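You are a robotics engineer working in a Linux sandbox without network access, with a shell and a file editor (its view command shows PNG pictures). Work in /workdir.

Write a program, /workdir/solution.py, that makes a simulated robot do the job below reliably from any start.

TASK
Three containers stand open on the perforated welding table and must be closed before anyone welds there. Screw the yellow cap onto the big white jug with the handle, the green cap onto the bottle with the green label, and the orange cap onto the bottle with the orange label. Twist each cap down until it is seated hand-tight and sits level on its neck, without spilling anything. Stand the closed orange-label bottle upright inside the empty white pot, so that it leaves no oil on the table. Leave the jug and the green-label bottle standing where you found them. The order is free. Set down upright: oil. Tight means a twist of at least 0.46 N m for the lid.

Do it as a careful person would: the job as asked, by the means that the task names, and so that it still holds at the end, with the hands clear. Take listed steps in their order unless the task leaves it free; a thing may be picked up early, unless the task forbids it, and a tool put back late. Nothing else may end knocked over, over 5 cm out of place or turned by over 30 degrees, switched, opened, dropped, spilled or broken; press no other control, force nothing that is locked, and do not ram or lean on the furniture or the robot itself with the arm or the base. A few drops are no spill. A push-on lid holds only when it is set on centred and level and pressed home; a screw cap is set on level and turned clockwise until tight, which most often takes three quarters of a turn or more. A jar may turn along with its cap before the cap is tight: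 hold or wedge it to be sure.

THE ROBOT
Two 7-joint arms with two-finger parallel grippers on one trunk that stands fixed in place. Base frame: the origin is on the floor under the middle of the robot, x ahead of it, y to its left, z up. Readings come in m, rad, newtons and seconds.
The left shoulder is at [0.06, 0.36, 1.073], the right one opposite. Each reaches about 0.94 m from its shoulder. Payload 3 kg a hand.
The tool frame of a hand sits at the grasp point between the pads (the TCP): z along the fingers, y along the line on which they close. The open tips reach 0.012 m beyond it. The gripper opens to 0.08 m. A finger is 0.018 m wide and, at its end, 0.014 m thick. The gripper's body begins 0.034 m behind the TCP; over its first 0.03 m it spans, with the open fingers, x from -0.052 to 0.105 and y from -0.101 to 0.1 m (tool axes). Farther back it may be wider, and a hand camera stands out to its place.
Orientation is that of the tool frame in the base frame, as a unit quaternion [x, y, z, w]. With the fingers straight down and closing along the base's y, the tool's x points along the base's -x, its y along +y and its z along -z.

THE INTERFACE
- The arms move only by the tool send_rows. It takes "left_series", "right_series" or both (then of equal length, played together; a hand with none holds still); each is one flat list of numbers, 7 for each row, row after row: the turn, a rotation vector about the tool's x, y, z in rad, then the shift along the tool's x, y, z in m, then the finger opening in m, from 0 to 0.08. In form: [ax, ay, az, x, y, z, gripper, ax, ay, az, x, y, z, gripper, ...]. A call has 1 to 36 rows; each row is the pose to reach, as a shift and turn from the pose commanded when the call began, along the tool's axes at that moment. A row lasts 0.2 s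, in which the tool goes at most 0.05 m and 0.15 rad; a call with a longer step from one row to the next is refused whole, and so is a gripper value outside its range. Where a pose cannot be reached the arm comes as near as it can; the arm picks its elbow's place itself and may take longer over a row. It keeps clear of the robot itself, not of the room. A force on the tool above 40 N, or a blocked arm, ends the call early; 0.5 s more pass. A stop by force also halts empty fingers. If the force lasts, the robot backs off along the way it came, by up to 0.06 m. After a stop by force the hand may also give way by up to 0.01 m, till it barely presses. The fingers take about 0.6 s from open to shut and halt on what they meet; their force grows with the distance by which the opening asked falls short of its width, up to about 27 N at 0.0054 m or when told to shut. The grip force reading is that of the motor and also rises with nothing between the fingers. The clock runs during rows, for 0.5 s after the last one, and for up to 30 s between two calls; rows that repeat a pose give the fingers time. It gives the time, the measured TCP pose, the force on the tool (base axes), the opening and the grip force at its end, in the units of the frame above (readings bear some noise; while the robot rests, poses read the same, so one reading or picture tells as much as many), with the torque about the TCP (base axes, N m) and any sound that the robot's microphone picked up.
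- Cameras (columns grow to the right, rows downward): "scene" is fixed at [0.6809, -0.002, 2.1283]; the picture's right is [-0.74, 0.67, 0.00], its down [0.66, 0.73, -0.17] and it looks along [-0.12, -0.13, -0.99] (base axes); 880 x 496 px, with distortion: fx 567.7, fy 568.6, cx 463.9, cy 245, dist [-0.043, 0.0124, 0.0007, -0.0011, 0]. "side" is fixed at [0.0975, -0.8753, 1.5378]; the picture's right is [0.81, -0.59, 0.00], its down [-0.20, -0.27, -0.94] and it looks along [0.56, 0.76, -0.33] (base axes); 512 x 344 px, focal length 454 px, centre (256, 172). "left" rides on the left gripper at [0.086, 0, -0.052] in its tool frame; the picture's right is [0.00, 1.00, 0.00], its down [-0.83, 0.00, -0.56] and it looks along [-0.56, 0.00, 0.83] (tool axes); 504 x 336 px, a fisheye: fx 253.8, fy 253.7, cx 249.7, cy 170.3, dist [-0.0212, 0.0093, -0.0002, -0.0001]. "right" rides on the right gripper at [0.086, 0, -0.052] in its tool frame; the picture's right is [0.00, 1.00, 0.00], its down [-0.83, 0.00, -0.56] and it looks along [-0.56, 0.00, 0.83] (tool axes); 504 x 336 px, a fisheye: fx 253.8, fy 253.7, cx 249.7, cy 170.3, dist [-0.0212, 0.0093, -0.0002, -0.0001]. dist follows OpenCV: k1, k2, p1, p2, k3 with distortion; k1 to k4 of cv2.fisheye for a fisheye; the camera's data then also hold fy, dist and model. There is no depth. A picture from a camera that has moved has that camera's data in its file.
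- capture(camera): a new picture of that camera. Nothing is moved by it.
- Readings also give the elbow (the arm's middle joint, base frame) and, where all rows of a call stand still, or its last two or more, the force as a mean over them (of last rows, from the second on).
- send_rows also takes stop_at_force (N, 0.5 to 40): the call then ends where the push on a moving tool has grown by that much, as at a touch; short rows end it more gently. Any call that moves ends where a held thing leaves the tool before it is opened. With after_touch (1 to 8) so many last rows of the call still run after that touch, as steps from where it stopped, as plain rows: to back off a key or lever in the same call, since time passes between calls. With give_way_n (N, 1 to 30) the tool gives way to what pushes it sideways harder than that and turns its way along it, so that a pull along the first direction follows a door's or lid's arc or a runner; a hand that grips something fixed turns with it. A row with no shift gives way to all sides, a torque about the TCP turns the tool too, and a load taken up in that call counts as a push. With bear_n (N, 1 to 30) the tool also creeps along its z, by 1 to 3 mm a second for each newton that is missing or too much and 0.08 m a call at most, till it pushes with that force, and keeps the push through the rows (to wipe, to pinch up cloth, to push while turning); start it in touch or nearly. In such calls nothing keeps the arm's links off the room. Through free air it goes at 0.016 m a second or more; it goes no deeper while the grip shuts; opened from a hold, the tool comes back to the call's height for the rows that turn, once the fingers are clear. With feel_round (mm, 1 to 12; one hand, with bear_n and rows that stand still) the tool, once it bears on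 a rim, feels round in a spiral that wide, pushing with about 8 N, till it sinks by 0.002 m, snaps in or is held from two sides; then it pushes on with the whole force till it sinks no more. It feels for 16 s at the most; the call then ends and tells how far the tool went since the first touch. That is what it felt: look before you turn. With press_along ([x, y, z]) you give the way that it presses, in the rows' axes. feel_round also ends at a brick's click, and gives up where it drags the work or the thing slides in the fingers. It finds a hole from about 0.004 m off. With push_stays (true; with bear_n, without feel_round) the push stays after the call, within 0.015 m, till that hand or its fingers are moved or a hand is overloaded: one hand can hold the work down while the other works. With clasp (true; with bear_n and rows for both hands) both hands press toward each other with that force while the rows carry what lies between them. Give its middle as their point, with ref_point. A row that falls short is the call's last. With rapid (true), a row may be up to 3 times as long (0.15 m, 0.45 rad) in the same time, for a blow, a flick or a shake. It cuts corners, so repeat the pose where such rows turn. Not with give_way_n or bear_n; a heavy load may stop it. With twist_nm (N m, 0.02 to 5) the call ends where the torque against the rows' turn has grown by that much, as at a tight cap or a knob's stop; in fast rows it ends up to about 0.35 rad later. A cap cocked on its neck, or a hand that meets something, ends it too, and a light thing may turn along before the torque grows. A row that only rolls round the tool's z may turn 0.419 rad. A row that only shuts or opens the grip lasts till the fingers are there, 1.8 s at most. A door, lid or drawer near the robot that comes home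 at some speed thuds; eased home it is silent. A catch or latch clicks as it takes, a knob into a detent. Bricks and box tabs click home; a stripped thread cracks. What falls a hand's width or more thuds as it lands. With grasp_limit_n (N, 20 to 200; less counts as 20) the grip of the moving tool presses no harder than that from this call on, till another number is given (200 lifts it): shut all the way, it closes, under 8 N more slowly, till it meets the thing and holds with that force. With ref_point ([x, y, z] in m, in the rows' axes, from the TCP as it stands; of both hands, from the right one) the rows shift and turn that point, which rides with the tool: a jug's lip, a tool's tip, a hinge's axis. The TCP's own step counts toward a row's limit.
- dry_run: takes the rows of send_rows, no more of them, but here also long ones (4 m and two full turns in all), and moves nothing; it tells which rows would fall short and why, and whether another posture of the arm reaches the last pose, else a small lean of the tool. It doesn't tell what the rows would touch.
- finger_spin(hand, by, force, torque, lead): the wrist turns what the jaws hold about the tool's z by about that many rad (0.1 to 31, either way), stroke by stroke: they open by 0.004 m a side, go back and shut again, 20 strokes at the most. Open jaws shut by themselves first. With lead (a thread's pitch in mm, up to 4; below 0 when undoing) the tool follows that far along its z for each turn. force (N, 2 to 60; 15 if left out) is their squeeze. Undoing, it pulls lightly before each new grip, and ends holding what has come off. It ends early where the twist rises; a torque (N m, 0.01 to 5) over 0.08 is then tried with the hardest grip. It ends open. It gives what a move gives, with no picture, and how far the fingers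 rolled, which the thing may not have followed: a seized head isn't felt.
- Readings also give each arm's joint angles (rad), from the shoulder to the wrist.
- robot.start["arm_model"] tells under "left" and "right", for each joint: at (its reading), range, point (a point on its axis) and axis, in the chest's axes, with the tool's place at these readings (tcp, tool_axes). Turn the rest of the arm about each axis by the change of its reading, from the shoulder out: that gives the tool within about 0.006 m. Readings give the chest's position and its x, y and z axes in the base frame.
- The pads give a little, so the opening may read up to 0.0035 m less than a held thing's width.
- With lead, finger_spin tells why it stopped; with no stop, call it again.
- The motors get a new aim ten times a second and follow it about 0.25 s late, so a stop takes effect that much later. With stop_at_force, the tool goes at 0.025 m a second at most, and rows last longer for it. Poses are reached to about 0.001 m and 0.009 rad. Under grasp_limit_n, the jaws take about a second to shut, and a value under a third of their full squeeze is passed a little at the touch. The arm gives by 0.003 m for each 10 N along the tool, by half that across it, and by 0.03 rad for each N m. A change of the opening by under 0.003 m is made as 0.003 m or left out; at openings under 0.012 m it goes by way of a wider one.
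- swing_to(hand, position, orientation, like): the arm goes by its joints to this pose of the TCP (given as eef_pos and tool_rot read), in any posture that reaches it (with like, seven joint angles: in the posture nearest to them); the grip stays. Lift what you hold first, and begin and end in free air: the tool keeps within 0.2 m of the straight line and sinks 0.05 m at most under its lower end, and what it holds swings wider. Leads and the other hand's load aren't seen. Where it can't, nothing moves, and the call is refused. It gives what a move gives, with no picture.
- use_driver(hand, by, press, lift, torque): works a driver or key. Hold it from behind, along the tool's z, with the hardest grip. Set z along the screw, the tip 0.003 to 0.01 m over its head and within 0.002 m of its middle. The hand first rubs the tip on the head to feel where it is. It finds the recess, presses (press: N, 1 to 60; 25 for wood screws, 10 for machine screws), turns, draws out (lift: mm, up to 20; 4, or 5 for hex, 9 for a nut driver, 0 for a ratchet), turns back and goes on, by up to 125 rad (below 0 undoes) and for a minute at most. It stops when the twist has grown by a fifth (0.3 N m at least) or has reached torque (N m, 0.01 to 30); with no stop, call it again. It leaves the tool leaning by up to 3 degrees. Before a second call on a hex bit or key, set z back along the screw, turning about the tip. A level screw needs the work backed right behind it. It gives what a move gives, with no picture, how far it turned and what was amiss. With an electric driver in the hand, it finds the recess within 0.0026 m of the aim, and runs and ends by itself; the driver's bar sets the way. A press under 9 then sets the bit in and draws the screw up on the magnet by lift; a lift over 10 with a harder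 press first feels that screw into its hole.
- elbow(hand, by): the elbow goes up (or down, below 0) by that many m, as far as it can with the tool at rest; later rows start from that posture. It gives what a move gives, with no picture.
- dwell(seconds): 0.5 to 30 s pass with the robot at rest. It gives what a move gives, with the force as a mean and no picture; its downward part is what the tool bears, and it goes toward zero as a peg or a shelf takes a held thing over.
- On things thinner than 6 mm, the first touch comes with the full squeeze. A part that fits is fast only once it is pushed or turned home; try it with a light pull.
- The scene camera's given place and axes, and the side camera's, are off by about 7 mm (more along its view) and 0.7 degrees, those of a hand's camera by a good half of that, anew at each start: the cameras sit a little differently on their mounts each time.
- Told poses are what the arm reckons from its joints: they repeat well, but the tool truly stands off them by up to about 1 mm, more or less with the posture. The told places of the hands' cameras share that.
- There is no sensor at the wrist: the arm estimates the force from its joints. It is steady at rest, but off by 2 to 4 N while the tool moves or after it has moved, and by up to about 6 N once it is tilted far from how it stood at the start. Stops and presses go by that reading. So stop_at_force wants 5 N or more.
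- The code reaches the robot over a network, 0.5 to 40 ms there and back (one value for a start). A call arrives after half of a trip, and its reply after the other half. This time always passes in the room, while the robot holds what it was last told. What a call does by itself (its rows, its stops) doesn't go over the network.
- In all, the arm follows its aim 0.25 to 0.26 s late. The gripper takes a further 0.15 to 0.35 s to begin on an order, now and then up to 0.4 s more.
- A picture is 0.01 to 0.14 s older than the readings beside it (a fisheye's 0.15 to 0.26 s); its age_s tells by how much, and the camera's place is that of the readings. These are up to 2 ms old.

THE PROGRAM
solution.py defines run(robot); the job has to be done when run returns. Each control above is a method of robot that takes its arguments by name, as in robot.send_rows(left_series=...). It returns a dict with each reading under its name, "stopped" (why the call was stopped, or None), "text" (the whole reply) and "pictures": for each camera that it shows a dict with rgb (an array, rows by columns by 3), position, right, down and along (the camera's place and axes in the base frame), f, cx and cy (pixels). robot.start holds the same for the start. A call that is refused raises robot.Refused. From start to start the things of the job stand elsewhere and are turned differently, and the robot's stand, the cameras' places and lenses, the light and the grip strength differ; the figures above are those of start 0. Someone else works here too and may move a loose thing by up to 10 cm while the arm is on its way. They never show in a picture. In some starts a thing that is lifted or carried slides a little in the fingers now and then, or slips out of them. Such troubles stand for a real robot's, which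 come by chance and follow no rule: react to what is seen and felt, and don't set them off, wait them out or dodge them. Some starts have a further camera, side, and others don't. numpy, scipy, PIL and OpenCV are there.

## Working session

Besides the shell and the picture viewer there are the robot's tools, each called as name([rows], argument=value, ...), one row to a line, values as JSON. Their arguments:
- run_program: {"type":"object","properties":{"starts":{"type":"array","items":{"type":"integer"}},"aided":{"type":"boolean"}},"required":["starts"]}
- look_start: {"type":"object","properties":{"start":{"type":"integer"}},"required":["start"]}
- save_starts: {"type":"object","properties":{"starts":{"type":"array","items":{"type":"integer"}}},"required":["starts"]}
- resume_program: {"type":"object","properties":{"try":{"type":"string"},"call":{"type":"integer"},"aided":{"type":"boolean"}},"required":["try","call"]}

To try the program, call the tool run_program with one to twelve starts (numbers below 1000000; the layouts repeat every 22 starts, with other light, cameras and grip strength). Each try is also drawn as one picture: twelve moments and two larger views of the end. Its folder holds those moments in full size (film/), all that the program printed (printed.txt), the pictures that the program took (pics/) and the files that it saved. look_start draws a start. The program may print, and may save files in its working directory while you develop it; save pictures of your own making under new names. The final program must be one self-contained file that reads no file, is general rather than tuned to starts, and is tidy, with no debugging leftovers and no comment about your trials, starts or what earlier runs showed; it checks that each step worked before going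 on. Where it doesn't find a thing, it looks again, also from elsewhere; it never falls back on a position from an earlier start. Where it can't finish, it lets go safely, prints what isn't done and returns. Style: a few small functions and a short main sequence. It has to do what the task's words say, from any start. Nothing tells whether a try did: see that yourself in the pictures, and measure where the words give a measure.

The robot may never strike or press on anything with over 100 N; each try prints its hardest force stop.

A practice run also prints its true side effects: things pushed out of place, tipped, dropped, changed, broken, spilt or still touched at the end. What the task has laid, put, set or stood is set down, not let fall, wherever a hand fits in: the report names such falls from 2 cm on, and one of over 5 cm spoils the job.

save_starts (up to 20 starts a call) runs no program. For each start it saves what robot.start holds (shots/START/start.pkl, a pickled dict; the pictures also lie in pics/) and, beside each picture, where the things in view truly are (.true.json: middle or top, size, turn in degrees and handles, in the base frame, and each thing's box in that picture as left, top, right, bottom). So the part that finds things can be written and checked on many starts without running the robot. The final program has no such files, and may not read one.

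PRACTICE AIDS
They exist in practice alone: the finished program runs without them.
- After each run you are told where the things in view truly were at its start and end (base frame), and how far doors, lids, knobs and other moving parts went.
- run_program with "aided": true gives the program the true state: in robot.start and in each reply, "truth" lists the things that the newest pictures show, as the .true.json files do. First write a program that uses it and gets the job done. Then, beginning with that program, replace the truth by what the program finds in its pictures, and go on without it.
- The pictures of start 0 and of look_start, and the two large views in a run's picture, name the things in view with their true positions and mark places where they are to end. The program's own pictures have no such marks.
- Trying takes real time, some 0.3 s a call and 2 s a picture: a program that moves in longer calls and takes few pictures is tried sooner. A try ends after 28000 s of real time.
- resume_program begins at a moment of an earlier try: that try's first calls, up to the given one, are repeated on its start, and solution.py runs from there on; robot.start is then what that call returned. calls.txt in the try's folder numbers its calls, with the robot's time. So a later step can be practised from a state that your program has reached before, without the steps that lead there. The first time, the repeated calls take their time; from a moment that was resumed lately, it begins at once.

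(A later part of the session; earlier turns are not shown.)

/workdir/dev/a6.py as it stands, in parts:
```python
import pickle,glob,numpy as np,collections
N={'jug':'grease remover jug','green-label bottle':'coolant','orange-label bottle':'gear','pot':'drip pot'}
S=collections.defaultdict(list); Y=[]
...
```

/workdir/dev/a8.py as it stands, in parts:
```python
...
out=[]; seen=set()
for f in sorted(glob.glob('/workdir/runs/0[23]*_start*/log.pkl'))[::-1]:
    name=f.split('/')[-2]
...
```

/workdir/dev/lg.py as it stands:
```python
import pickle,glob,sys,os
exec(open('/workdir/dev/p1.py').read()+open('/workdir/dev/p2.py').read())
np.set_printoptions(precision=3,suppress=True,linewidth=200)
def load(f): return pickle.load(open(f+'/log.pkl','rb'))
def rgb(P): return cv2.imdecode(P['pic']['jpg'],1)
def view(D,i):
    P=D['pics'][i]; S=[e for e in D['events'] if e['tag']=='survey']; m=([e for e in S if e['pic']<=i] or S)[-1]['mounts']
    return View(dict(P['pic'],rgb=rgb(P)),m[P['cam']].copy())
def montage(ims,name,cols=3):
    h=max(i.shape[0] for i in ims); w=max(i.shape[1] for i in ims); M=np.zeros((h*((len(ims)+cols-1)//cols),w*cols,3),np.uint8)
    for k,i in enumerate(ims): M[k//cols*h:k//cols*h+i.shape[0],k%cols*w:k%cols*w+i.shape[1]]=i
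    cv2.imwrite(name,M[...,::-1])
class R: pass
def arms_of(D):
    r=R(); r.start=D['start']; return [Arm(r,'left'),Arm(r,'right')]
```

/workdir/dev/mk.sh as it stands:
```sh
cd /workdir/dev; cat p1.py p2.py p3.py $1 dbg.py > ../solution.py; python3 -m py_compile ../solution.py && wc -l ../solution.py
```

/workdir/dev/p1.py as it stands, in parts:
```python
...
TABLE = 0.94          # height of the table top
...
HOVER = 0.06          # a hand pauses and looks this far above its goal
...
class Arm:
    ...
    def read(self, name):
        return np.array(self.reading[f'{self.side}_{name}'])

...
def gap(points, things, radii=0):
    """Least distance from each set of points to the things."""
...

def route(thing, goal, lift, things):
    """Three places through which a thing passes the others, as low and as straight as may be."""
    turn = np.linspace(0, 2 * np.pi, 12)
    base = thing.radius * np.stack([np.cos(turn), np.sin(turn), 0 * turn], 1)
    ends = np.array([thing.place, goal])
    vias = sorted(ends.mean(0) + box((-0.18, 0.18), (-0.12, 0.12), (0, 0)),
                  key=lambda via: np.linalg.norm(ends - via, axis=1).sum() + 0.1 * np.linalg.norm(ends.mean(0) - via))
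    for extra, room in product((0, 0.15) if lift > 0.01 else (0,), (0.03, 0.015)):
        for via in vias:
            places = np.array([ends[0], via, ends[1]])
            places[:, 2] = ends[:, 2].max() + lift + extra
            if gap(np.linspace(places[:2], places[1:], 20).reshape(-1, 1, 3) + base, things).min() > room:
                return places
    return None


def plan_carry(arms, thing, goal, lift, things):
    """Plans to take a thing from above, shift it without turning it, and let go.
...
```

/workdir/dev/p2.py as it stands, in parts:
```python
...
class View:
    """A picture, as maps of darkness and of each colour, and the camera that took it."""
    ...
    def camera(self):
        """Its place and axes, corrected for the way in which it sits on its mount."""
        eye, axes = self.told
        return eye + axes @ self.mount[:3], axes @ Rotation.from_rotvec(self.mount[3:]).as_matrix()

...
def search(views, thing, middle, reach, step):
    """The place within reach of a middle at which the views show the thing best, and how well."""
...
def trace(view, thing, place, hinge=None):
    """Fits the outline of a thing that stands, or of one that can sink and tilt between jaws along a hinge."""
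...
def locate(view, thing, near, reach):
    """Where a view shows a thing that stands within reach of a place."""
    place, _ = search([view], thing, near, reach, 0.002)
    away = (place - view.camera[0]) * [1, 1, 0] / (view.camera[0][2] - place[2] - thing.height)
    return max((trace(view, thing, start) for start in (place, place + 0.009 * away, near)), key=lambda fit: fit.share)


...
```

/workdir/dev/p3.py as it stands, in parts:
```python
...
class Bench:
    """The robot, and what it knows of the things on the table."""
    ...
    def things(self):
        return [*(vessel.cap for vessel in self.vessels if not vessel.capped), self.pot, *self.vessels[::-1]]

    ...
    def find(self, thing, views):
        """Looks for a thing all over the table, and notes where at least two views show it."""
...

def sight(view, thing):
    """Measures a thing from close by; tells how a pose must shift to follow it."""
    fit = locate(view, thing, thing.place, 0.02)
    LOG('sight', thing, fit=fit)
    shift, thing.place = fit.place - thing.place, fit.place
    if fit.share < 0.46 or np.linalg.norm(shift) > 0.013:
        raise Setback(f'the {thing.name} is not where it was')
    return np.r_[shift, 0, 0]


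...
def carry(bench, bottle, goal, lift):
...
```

View /workdir/dev/m.png

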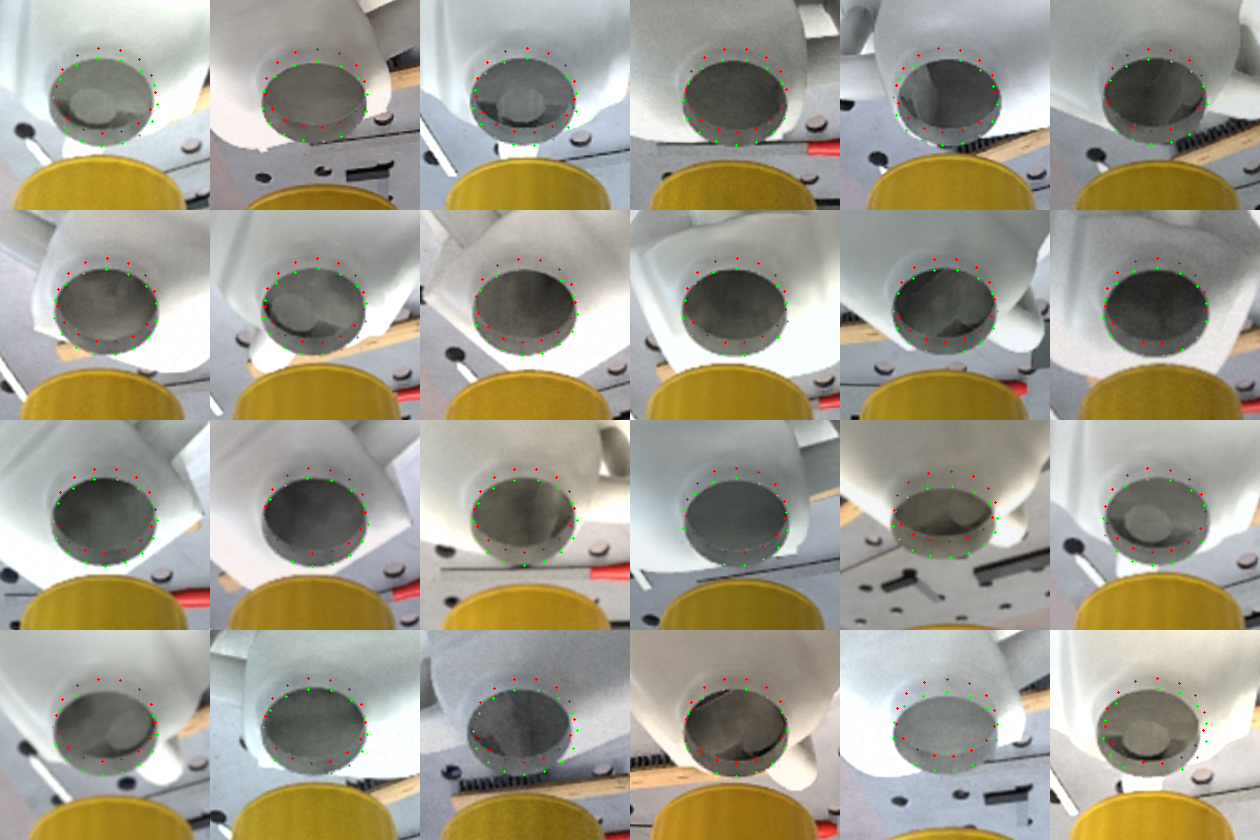

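```bash
cd /workdir/dev; cat > a9.py <<'E'
from lg import *
import re
src=open('p3.py').read(); exec(src[:src.index('def sight(')])
def LOG(*a,**k): pass
N={'jug':'grease remover jug','green-label bottle':'coolant','orange-label bottle':'gear','pot':'drip pot'}
def mk(pen):
    def locate(view, thing, near, reach):
        place, _ = search([view], thing, near, reach, 0.002)
        away = (place - view.camera[0]) * [1, 1, 0] / (view.camera[0][2] - place[2] - thing.height)
        return max((trace(view, thing, start) for start in (place, place + 0.009 * away, near)), key=lambda fit: fit.share-pen*np.linalg.norm(fit.place-near)/reach)
    return locate
seen=set(); files=[]
for f in sorted(glob.glob('/workdir/runs/0[23]*_start*/log.pkl'))[::-1]:
    name=f.split('/')[-2]
    if int(name[:3])<26 or name[4:] in seen or name[:3] in('031','032','033','034'): continue
    seen.add(name[4:]); files.append(f)
for f in files[int(sys.argv[1])::2]:
    D=pickle.load(open(f,'rb'))
    if 'events' not in D: continue
    S=[e for e in D['events'] if e['tag']=='survey' and 'places' in e]
    if not S or any(S[0]['capped']) or S[0]['pic']!=8: continue
    tr={t['name']:t for P in D['pics'][:9] for t in P['truth'] or []}
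    line=f.split('/')[-2]
    for pen in (0,0.3):
        locate=mk(pen)
        r=R(); r.start=D['start']; b=Bench(r)
        views=[View(dict(P['pic'],rgb=rgb(P)),b.mounts[P['cam']]) for P in D['pics'][:9]]
        line+=' |'
        for t in b.things():
            n=len(b.sightings); b.find(t,views); n=len(b.sightings)-n
            if t.name in N:
                T=[v for k,v in tr.items() if k.startswith(N[t.name])][0]
                line+=' %4.1f(%d)'%(np.inf if t.place is None else np.linalg.norm(t.place[:2]-T.get('centre',T.get('top'))[:2])*1000,n)
            else: line+=' %d'%n
    print(line,flush=True)
E
(OMP_NUM_THREADS=1 timeout 570 python3 a9.py 0 > o1.txt &  OMP_NUM_THREADS=1 timeout 570 python3 a9.py 1 > o2.txt; wait); cat o1.txt o2.txt
```

```text
038_start147 | 8 9 9  1.3(8)  0.4(5)  0.2(3)  1.0(3) | 8 9 9  1.3(8)  0.4(5)  0.2(3)  1.0(3)
038_start141 | 8 9 9  2.3(6)  0.8(2)  0.3(3)  0.7(3) | 8 9 9  2.3(6)  0.8(2)  0.3(3)  0.3(3)
038_start139 | 8 9 7  1.2(6)  0.4(6)  1.2(7)  1.5(4) | 8 9 7  1.2(6)  0.4(6)  1.2(7)  1.9(4)
038_start137 | 7 9 9  1.1(7)  0.4(5)  0.5(5)  0.5(4) | 7 9 9  1.1(7)  0.5(5)  0.6(5)  0.5(4)
038_start135 | 7 9 9  1.6(7)  0.5(4)  0.6(7)  1.1(4) | 7 9 9  1.7(7)  0.5(4)  0.6(7)  1.1(4)
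038_start133 | 8 9 9  0.4(7)  0.4(6)  0.3(5) 10.4(2) | 8 9 9  0.4(7)  0.4(6)  0.3(5)  0.4(2)
037_start131 | 9 9 9  0.7(7)  0.6(5)  0.9(6)  1.1(4) | 9 9 9  0.7(7)  0.6(5)  0.9(6)  1.1(4)
037_start129 | 7 9 9  1.1(5)  0.6(5)  0.4(7)  0.6(3) | 7 9 9  1.1(5)  0.6(5)  0.4(7)  0.6(3)
037_start127 | 9 9 9  0.9(5)  0.3(6)  0.5(7)  1.4(4) | 9 9 9  0.9(5)  0.3(6)  0.5(7)  1.4(4)
037_start125 | 8 9 9  2.1(8)  1.1(5)  1.1(3)  0.8(3) | 8 9 9  2.1(8)  1.1(5)  1.1(3)  0.7(3)
037_start123 | 9 9 9  1.4(4)  0.4(4)  0.7(7)  0.5(4) | 9 9 9  1.6(4)  0.3(4)  0.6(7)  0.5(4)
037_start121 | 9 9 9  1.7(7)  0.8(4)  0.8(5)  0.6(4) | 9 9 9  1.7(7)  0.7(4)  0.8(5)  0.6(4)
029_start99 | 9 9 9  0.3(6)  1.0(4)  0.7(5)  0.9(4) | 9 9 9  0.3(6)  1.0(4)  0.7(5)  0.9(4)
029_start95 | 7 9 7  1.5(7)  1.5(6)  1.6(7)  1.8(4) | 7 9 7  1.4(7)  1.4(6)  1.5(7)  1.9(4)
029_start91 | 7 9 9  0.8(9)  0.4(4)  0.2(7)  0.9(4) | 7 9 9  0.7(9)  0.4(4)  0.3(7)  1.0(4)
029_start107 | 7 9 9  0.4(5)  0.9(5)  0.7(7)  0.6(4) | 7 9 9  0.4(5)  0.9(5)  0.7(7)  0.5(4)
029_start104 | 8 9 9  1.1(8)  0.5(2)  0.3(6)  0.1(4) | 8 9 9  1.1(8)  0.5(2)  0.3(6)  0.1(4)
028_start77 | 9 9 9  1.9(6)  1.9(4)  1.7(5)  0.7(4) | 9 9 9  1.9(6)  1.9(4)  1.7(5)  0.7(4)
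028_start74 | 9 9 9  1.1(5)  1.1(3)  1.0(6)  0.7(3) | 9 9 9  0.9(5)  0.8(3)  1.0(6)  0.8(3)
028_start70 | 9 9 9  2.1(8)  1.9(4)  1.7(7)  0.9(4) | 9 9 9  2.1(8)  1.9(4)  1.6(7)  0.9(4)
028_start68 | 8 9 9  2.3(8)  1.0(5)  0.8(5)  0.7(4) | 8 9 9  2.2(8)  1.0(5)  0.8(5)  0.7(4)
026_start75 | 8 9 9  2.8(5)  1.4(2)  2.2(3)  1.6(3) | 8 9 9  3.0(5)  1.3(2)  2.2(3)  1.9(3)
026_start71 | 7 9 9  1.6(7)  0.7(5)  0.9(5)  2.0(4) | 7 9 9  1.6(7)  0.7(5)  0.9(5)  2.0(4)
038_start142 | 8 9 9  0.9(5)  1.1(5)  1.2(3)  0.9(3) | 8 9 9  0.9(5)  1.1(5)  1.2(3)  0.9(3)
038_start140 | 9 9 9  1.4(5)  0.4(3)  0.8(6)  1.2(3) | 9 9 9  1.4(5)  0.4(3)  0.9(6)  1.2(3)
038_start138 | 8 9 9  2.1(7)  2.4(2)  0.8(5)  0.7(3) | 8 9 9  2.1(7)  2.4(2)  0.8(5)  0.7(3)
038_start136 | 9 9 9  1.6(8)  0.7(5)  0.1(7)  0.5(4) | 9 9 9  1.6(8)  0.7(5)  0.1(7)  0.4(4)
038_start134 | 8 9 9  0.5(8)  0.0(5)  0.6(5)  0.6(4) | 8 9 9  0.6(8)  0.0(5)  0.6(5)  0.6(4)
038_start132 | 8 9 9  1.8(7)  0.7(5)  0.3(2)  1.0(4) | 8 9 9  1.8(7)  0.7(5)  0.3(2)  0.9(4)
037_start130 | 9 9 9  2.0(4)  0.5(3)  0.2(6)  1.0(4) | 9 9 9  2.0(4)  0.5(3)  0.2(6)  1.0(4)
037_start128 | 9 9 9  0.0(5)  1.0(5)  1.0(6)  1.3(3) | 9 9 9  0.0(5)  1.0(5)  1.0(6)  1.3(3)
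037_start126 | 7 9 9  1.9(8)  0.7(3)  0.5(7)  0.8(4) | 7 9 9  1.9(8)  0.7(3)  0.5(7)  0.9(4)
037_start124 | 8 9 9  0.9(4)  0.7(7)  0.8(7)  1.0(4) | 8 9 9  0.9(4)  0.6(7)  0.8(7)  1.1(4)
037_start122 | 8 9 9  3.1(7)  1.0(3)  0.2(5)  1.3(3) | 8 9 9  3.1(7)  1.0(3)  0.3(5)  0.8(3)
037_start120 | 8 9 9  1.8(5)  1.7(5)  1.2(3)  0.6(3) | 8 9 9  1.0(5)  1.5(5)  1.3(3)  0.3(3)
029_start96 | 9 9 9  1.6(5)  1.3(3)  0.3(6)  1.1(3) | 9 9 9  1.6(5)  1.3(3)  0.3(6)  1.2(3)
029_start92 | 9 9 9  1.0(8)  0.8(5)  1.5(7)  1.9(4) | 9 9 9  1.0(8)  0.8(5)  1.5(7)  1.8(4)
029_start108 | 9 9 9  1.5(4)  1.0(3)  0.5(5)  0.9(4) | 9 9 9  1.5(4)  1.0(3)  0.6(5)  0.9(4)
029_start105 | 9 9 9  0.7(6)  0.5(6)  0.3(7)  0.2(4) | 9 9 9  0.9(6)  0.5(6)  0.3(7)  0.1(4)
029_start101 | 9 9 9  2.4(4)  1.1(4)  1.5(7)  1.2(4) | 9 9 9  2.4(4)  1.1(4)  1.5(7)  1.2(4)
028_start76 | 8 9 9  0.6(5)  1.0(5)  0.5(3)  0.6(3) | 8 9 9  0.6(5)  1.0(5)  0.5(3)  0.9(3)
028_start73 | 7 9 6  1.1(7)  0.6(6)  0.9(7)  0.5(4) | 7 9 6  1.0(7)  0.5(6)  0.9(7)  0.5(4)
028_start69 | 7 9 9  0.9(8)  1.4(4)  1.1(7)  0.7(4) | 7 9 9  0.9(8)  1.4(4)  1.1(7)  0.9(4)
028_start66 | 8 9 9  1.6(7)  1.1(5)  1.2(2)  1.5(4) | 8 9 9  1.6(7)  1.1(5)  1.3(2)  1.5(4)
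026_start72 | 8 9 9  1.2(7)  1.4(2)  0.6(5)  0.9(3) | 8 9 9  1.2(7)  1.4(2)  0.6(5)  0.9(3)
026_start67 | 8 9 9  3.5(7)  2.1(6)  2.0(5) 11.3(2) | 8 9 9  3.5(7)  2.1(6)  2.0(5)  1.3(2)
```

```bash
cd /workdir/dev; python3 - <<'E'
p=open('p2.py').read()
old="""    return max((trace(view, thing, start) for start in (place, place + 0.009 * away, near)), key=lambda fit: fit.share)
"""
new="""    fits = [trace(view, thing, start) for start in (place, place + 0.009 * away, near)]
    return max(fits, key=lambda fit: fit.share - 0.3 * np.linalg.norm(fit.place - near) / reach)
"""
assert old in p
open('p2.py','w').write(p.replace(old,new))
E
cat > e30.py <<'E'

def stage(bench, thing, spots, lift):
    others = bench.others(thing)
    for spot in spots:
        if plan_carry(bench.arms, thing, spot, lift, others):
            print('staged', thing.name, thing.place[:2].round(3), '->', spot[:2].round(3))
            carry(bench, thing, spot, lift); thing.was_at = None
            return
    print('could not stage', thing.name)

_work_on = work_on
STAGED = set()
def work_on(bench, vessel):
    if vessel not in STAGED:
        STAGED.add(vessel)
        rng = np.random.default_rng(int(vessel.place[0] * 1e7))
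        cap = vessel.cap
        if vessel.collar:
            spots = [cap.place + (cap.radius + vessel.radius + 0.018) * np.array([np.cos(a), np.sin(a), 0]) for a in rng.permutation(np.linspace(-1.7, 1.7, 9))]
            stage(bench, vessel, [s for s in spots if gap(s[None], bench.others(vessel, cap), vessel.radius) > 0.035], 0.03)
        else:
            best = []
            for _ in range(150):
                s = np.array([rng.uniform(0.5, 0.83), rng.uniform(-0.45, 0.1), TABLE])
                if bench.floor.find_simplex(s[:2]) >= 0 and gap(s[None], bench.others(cap), cap.radius) > 0.03:
                    p = plan_carry(bench.arms, replace(cap, place=s), vessel.place + [0, 0, vessel.seat], HOVER, bench.others(cap))
                    if p:
                        best.append((p.path[2, 4] - 10 * np.linalg.norm((p.path[3] - p.path[2])[:2]), s))
                if len(best) > 25: break
            stage(bench, cap, [s for _, s in sorted(best, key=lambda b: b[0])], 0.03)
    _work_on(bench, vessel)
E
sed -i 's/route(thing, goal, lift, things)$/route(thing, goal, lift, things)/' p1.py; sh mk.sh e30.py
```

```text
1067 ../solution.py
```

run_program(starts=[133,135,138,141,150,151,152,153,154,156,158,159], aided=true)

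```text
start 133: the program ran to its end; ended at 705 s after 571 calls; force stops 0; side effects: concentrate was pushed out of place; picture: runs/039_start133/film.png
truly, at the start (base frame, m): grease remover jug middle [0.681, -0.285, 1.074], turned 16.0 degrees; coolant concentrate bottle middle [0.584, 0.218, 1.039], turned 167.0 degrees; gear oil bottle middle [0.732, -0.076, 1.029], turned 69.0 degrees; drip pot top [0.73, 0.286, 0.944], turned -8.0 degrees
truly, at the end (base frame, m): grease remover jug middle [0.68, -0.284, 1.074], turned 5.0 degrees; coolant concentrate bottle middle [0.719, 0.132, 1.039], turned 167.0 degrees; gear oil bottle middle [0.728, 0.284, 1.033], turned 66.0 degrees; lid middle [0.68, -0.284, 1.2], turned -8.0 degrees
could not stage yellow cap
Setback: there is no free way to close the jug
staged orange-label bottle [ 0.732 -0.076] -> [ 0.716 -0.05 ]
staged green-label bottle [0.584 0.218] -> [0.72  0.132]
t 704.5 cpu 41

start 135: the program ran to its end; ended at 750 s after 640 calls; force stops 0; side effects: concentrate was pushed out of place; picture: runs/039_start135/film.png
truly, at the start (base frame, m): grease remover jug middle [0.551, -0.526, 1.074], turned -159.0 degrees; coolant concentrate bottle middle [0.715, 0.039, 1.039], turned -14.0 degrees; gear oil bottle middle [0.608, -0.081, 1.029], turned -165.0 degrees; drip pot top [0.495, 0.138, 0.944], turned 138.0 degrees
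truly, at the end (base frame, m): grease remover jug middle [0.549, -0.525, 1.074], turned -170.0 degrees; coolant concentrate bottle middle [0.49, -0.076, 1.039], turned -14.0 degrees; gear oil bottle middle [0.493, 0.14, 1.033], turned -167.0 degrees; lid middle [0.549, -0.525, 1.201], turned -10.0 degrees; lid middle [0.493, 0.14, 1.118], turned 9.0 degrees; lid middle [0.49, -0.076, 1.134], turned 5.0 degrees
staged yellow cap [ 0.49 -0.24] -> [0.587 0.05 ]
staged orange-label bottle [ 0.608 -0.081] -> [ 0.548 -0.174]
staged green-label bottle [0.715 0.04 ] -> [ 0.489 -0.076]
t 750.3 cpu 55

start 138: the program ran to its end; ended at 937 s after 731 calls; force stops 0; side effects: jug with cap/cap on the floor; concentrate was pushed out of place; picture: runs/039_start138/film.png
truly, at the start (base frame, m): grease remover jug middle [0.622, -0.535, 1.074], turned 44.0 degrees; coolant concentrate bottle middle [0.759, 0.069, 1.039], turned 60.0 degrees; gear oil bottle middle [0.727, -0.092, 1.029], turned 13.0 degrees; drip pot top [0.592, 0.219, 0.944], turned 174.0 degrees
truly, at the end (base frame, m): grease remover jug middle [0.622, -0.535, 1.074], turned 44.0 degrees; coolant concentrate bottle middle [0.583, 0.08, 1.039], turned 64.0 degrees; gear oil bottle middle [0.591, 0.22, 1.033], turned 13.0 degrees; lid middle [0.591, 0.22, 1.118], turned 7.0 degrees; lid middle [0.583, 0.08, 1.133], turned 0.0 degrees
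truly, parts that move: gas flow knob turns from 0 (shut) to 160 (open) degrees: 80 at the start, 80 to 80 on the way, 80 at the end
staged yellow cap [ 0.591 -0.239] -> [0.658 0.092]
Setback: the yellow cap did not come down all the way
staged orange-label bottle [ 0.727 -0.091] -> [ 0.666 -0.089]
staged green-label bottle [0.759 0.07 ] -> [0.59  0.077]
Setback: the right arm did not get through: stopped in row 3 (right hand): the held thing left the tool; the commanded pose is now the measured one
Setback: the yellow cap was not found
Setback: the jug was not found
Setback: the jug was not found
Not done: the jug was not found.
t 937.4 cpu 113

start 141: the program ran to its end; ended at 1053 s after 801 calls; force stops 0; side effects: jug with cap/cap on the floor; picture: runs/039_start141/film.png
truly, at the start (base frame, m): grease remover jug middle [0.709, -0.525, 1.074], turned -14.0 degrees; coolant concentrate bottle middle [0.753, 0.046, 1.039], turned 52.0 degrees; gear oil bottle middle [0.818, -0.092, 1.029], turned 29.0 degrees; drip pot top [0.686, 0.352, 0.944], turned 139.0 degrees
truly, at the end (base frame, m): grease remover jug middle [0.709, -0.525, 1.074], turned -14.0 degrees; coolant concentrate bottle middle [0.67, -0.033, 1.039], turned 54.0 degrees; gear oil bottle middle [0.687, 0.352, 1.033], turned 29.0 degrees; drip pot top [0.686, 0.352, 0.944], turned 139.0 degrees; lid middle [0.687, 0.352, 1.117], turned -1.0 degrees
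truly, parts that move: gas flow knob turns from 0 (shut) to 160 (open) degrees: 80 at the start, 80 to 80 on the way, 80 at the end
staged yellow cap [ 0.59 -0.24] -> [ 0.784 -0.197]
Setback: the right arm did not get through: stopped in row 4 (right hand): the held thing left the tool; the commanded pose is now the measured one
staged orange-label bottle [ 0.818 -0.092] -> [ 0.666 -0.09 ]
staged green-label bottle [0.753 0.046] -> [ 0.67  -0.032]
Setback: the jug was not found
Setback: the jug was not found
Setback: the jug was not found
Setback: the jug was not found
Not done: the jug was not found.
t 1052.6 cpu 137

start 150: the program ran to its end; ended at 690 s after 593 calls; force stops 0; side effects: none; picture: runs/039_start150/film.png
truly, at the start (base frame, m): grease remover jug middle [0.675, -0.408, 1.074], turned 76.0 degrees; coolant concentrate bottle middle [0.687, 0.082, 1.039], turned -84.0 degrees; gear oil bottle middle [0.671, -0.08, 1.029], turned -10.0 degrees; drip pot top [0.564, 0.384, 0.944], turned 96.0 degrees
truly, at the end (base frame, m): grease remover jug middle [0.674, -0.408, 1.074], turned 67.0 degrees; coolant concentrate bottle middle [0.571, 0.172, 1.039], turned -83.0 degrees; gear oil bottle middle [0.562, 0.384, 1.033], turned -8.0 degrees; drip pot top [0.564, 0.384, 0.944], turned 96.0 degrees; lid middle [0.562, 0.384, 1.118], turned 7.0 degrees; lid middle [0.571, 0.172, 1.133], turned 2.0 degrees; lid middle [0.674, -0.408, 1.2], turned -9.0 degrees
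truly, parts that move: gas flow knob turns from 0 (shut) to 160 (open) degrees: 80 at the start, 80 to 80 on the way, 80 at the end
staged yellow cap [ 0.54  -0.142] -> [0.605 0.026]
staged orange-label bottle [ 0.671 -0.082] -> [ 0.623 -0.022]
staged green-label bottle [0.686 0.08 ] -> [0.572 0.172]
t 689.8 cpu 43

start 151: the program ran to its end; ended at 704 s after 617 calls; force stops 0; side effects: none; picture: runs/039_start151/film.png
truly, at the start (base frame, m): grease remover jug middle [0.59, -0.461, 1.074], turned 109.0 degrees; coolant concentrate bottle middle [0.615, 0.022, 1.039], turned -122.0 degrees; gear oil bottle middle [0.682, -0.114, 1.029], turned -146.0 degrees; drip pot top [0.508, 0.304, 0.944], turned 79.0 degrees; lid middle [0.5, -0.05, 0.948], turned -90.0 degrees
truly, at the end (base frame, m): grease remover jug middle [0.59, -0.46, 1.074], turned 109.0 degrees; coolant concentrate bottle middle [0.569, -0.083, 1.039], turned -122.0 degrees; gear oil bottle middle [0.506, 0.305, 1.033], turned -148.0 degrees; lid middle [0.506, 0.305, 1.118], turned 4.0 degrees; lid middle [0.59, -0.46, 1.2], turned -1.0 degrees; lid middle [0.569, -0.083, 1.134], turned 7.0 degrees
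truly, parts that move: gas flow knob turns from 0 (shut) to 160 (open) degrees: 80 at the start, 80 to 80 on the way, 80 at the end; argon cylinder valve turns from 0 (shut) to 180 (open) degrees: 0 at the start, 0 to 0 on the way, 0 at the end
staged yellow cap [ 0.492 -0.291] -> [0.501 0.046]
staged orange-label bottle [ 0.681 -0.115] -> [ 0.52  -0.241]
staged green-label bottle [0.615 0.021] -> [ 0.569 -0.083]
t 703.5 cpu 48

start 152: the program ran to its end; ended at 794 s after 683 calls; force stops 0; side effects: none; picture: runs/039_start152/film.png
truly, at the start (base frame, m): grease remover jug middle [0.547, -0.377, 1.074], turned 134.0 degrees; coolant concentrate bottle middle [0.43, 0.195, 1.039], turned 104.0 degrees; gear oil bottle middle [0.619, -0.008, 1.029], turned -137.0 degrees; drip pot top [0.49, 0.381, 0.944], turned -124.0 degrees; lid middle [0.44, -0.14, 0.951], turned -90.0 degrees
truly, at the end (base frame, m): grease remover jug middle [0.543, -0.377, 1.074], turned 136.0 degrees; coolant concentrate bottle middle [0.439, 0.177, 1.039], turned 103.0 degrees; gear oil bottle middle [0.49, 0.382, 1.033], turned -137.0 degrees; lid middle [0.543, -0.377, 1.2], turned 3.0 degrees; lid middle [0.49, 0.382, 1.118], turned 8.0 degrees; lid middle [0.439, 0.177, 1.134], turned 3.0 degrees
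truly, parts that move: gas flow knob turns from 0 (shut) to 160 (open) degrees: 80 at the start, 80 to 80 on the way, 80 at the end
staged yellow cap [ 0.44 -0.14] -> [ 0.567 -0.193]
staged orange-label bottle [ 0.619 -0.008] -> [ 0.516 -0.049]
Setback: the right arm did not get through: stopped in row 1 (right hand): the held thing left the tool; the commanded pose is now the measured one
staged green-label bottle [0.431 0.195] -> [0.44  0.177]
t 793.7 cpu 56

start 153: the program ran to its end; ended at 716 s after 603 calls; force stops 0; side effects: none; picture: runs/039_start153/film.png
truly, at the start (base frame, m): grease remover jug middle [0.595, -0.426, 1.074], turned 157.0 degrees; coolant concentrate bottle middle [0.65, 0.039, 1.039], turned -70.0 degrees; gear oil bottle middle [0.685, -0.091, 1.029], turned -157.0 degrees; drip pot top [0.745, 0.269, 0.944], turned 101.0 degrees; lid middle [0.55, 0.05, 0.948], turned -90.0 degrees
truly, at the end (base frame, m): grease remover jug middle [0.594, -0.426, 1.074], turned 155.0 degrees; coolant concentrate bottle middle [0.604, -0.011, 1.039], turned -72.0 degrees; gear oil bottle middle [0.743, 0.27, 1.033], turned -157.0 degrees; lid middle [0.594, -0.426, 1.2], turned -1.0 degrees
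staged yellow cap [ 0.54  -0.191] -> [ 0.609 -0.195]
staged orange-label bottle [ 0.686 -0.092] -> [ 0.572 -0.141]
staged green-label bottle [0.651 0.038] -> [ 0.601 -0.009]
t 716.1 cpu 41

start 154: the program ran to its end; ended at 723 s after 613 calls; force stops 0; side effects: none; picture: runs/039_start154/film.png
truly, at the start (base frame, m): grease remover jug middle [0.629, -0.417, 1.074], turned 46.0 degrees; coolant concentrate bottle middle [0.649, -0.023, 1.039], turned -102.0 degrees; gear oil bottle middle [0.766, -0.036, 1.029], turned -153.0 degrees; drip pot top [0.667, 0.196, 0.944], turned -113.0 degrees
truly, at the end (base frame, m): grease remover jug middle [0.63, -0.418, 1.074], turned 42.0 degrees; coolant concentrate bottle middle [0.62, -0.033, 1.039], turned -104.0 degrees; gear oil bottle middle [0.666, 0.195, 1.033], turned -152.0 degrees; lid middle [0.63, -0.418, 1.2], turned -5.0 degrees; lid middle [0.666, 0.195, 1.118], turned 7.0 degrees
staged yellow cap [ 0.538 -0.242] -> [ 0.698 -0.113]
staged orange-label bottle [ 0.766 -0.037] -> [ 0.539 -0.193]
staged green-label bottle [ 0.649 -0.024] -> [ 0.619 -0.033]
t 723.0 cpu 48

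start 156: the program ran to its end; ended at 868 s after 717 calls; force stops 0; side effects: none; picture: runs/039_start156/film.png
truly, at the start (base frame, m): grease remover jug middle [0.604, -0.509, 1.074], turned -176.0 degrees; coolant concentrate bottle middle [0.648, -0.05, 1.039], turned 144.0 degrees; gear oil bottle middle [0.715, -0.214, 1.029], turned 180.0 degrees; drip pot top [0.622, 0.135, 0.944], turned 173.0 degrees
truly, at the end (base frame, m): grease remover jug middle [0.608, -0.512, 1.074], turned 179.0 degrees; coolant concentrate bottle middle [0.65, -0.05, 1.039], turned 142.0 degrees; gear oil bottle middle [0.621, 0.133, 1.033], turned -179.0 degrees; lid middle [0.608, -0.512, 1.2], turned 1.0 degrees; lid middle [0.621, 0.133, 1.118], turned 1.0 degrees
staged yellow cap [ 0.54  -0.292] -> [ 0.637 -0.351]
staged orange-label bottle [ 0.715 -0.215] -> [ 0.617 -0.201]
Setback: the right arm did not get through: stopped in row 2 (right hand): the held thing left the tool; the commanded pose is now the measured one
staged green-label bottle [ 0.648 -0.051] -> [ 0.62  -0.083]
Setback: the right arm did not get through: stopped in row 1 (right hand): the held thing left the tool; the commanded pose is now the measured one
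t 867.6 cpu 66

start 158: the program ran to its end; ended at 775 s after 720 calls; force stops 0; side effects: concentrate was pushed out of place; picture: runs/039_start158/film.png
truly, at the start (base frame, m): grease remover jug middle [0.552, -0.434, 1.074], turned -33.0 degrees; coolant concentrate bottle middle [0.693, 0.038, 1.039], turned 101.0 degrees; gear oil bottle middle [0.654, -0.135, 1.029], turned 179.0 degrees; drip pot top [0.536, 0.189, 0.944], turned -174.0 degrees
truly, at the end (base frame, m): grease remover jug middle [0.551, -0.435, 1.074], turned -42.0 degrees; coolant concentrate bottle middle [0.568, 0.055, 1.039], turned 104.0 degrees; gear oil bottle middle [0.534, 0.189, 1.033], turned 178.0 degrees; lid middle [0.551, -0.435, 1.201], turned -13.0 degrees; lid middle [0.534, 0.189, 1.117], turned 7.0 degrees; lid middle [0.568, 0.055, 1.134], turned 5.0 degrees
staged yellow cap [ 0.489 -0.19 ] -> [0.574 0.077]
staged orange-label bottle [ 0.653 -0.135] -> [ 0.566 -0.1  ]
Setback: the right arm did not get through: stopped in row 1 (right hand): the held thing left the tool; the commanded pose is now the measured one
staged green-label bottle [0.692 0.038] -> [0.576 0.05 ]
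t 775.2 cpu 62

start 159: the program ran to its end; ended at 727 s after 612 calls; force stops 0; side effects: none; picture: runs/039_start159/film.png
truly, at the start (base frame, m): grease remover jug middle [0.575, -0.492, 1.074], turned -125.0 degrees; coolant concentrate bottle middle [0.592, -0.013, 1.039], turned -157.0 degrees; gear oil bottle middle [0.715, 0.01, 1.029], turned -168.0 degrees; drip pot top [0.554, 0.264, 0.944], turned 104.0 degrees
truly, at the end (base frame, m): grease remover jug middle [0.576, -0.494, 1.074], turned -135.0 degrees; coolant concentrate bottle middle [0.49, -0.079, 1.039], turned -158.0 degrees; gear oil bottle middle [0.554, 0.264, 1.033], turned -168.0 degrees; lid middle [0.576, -0.494, 1.201], turned -4.0 degrees; lid middle [0.554, 0.264, 1.118], turned 7.0 degrees; lid middle [0.49, -0.079, 1.134], turned 1.0 degrees
truly, parts that move: gas flow knob turns from 0 (shut) to 160 (open) degrees: 80 at the start, 80 to 80 on the way, 80 at the end
staged yellow cap [ 0.491 -0.241] -> [0.59 0.09]
staged orange-label bottle [0.715 0.01 ] -> [ 0.49  -0.193]
staged green-label bottle [ 0.592 -0.013] -> [ 0.49  -0.076]
t 727.1 cpu 53
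```

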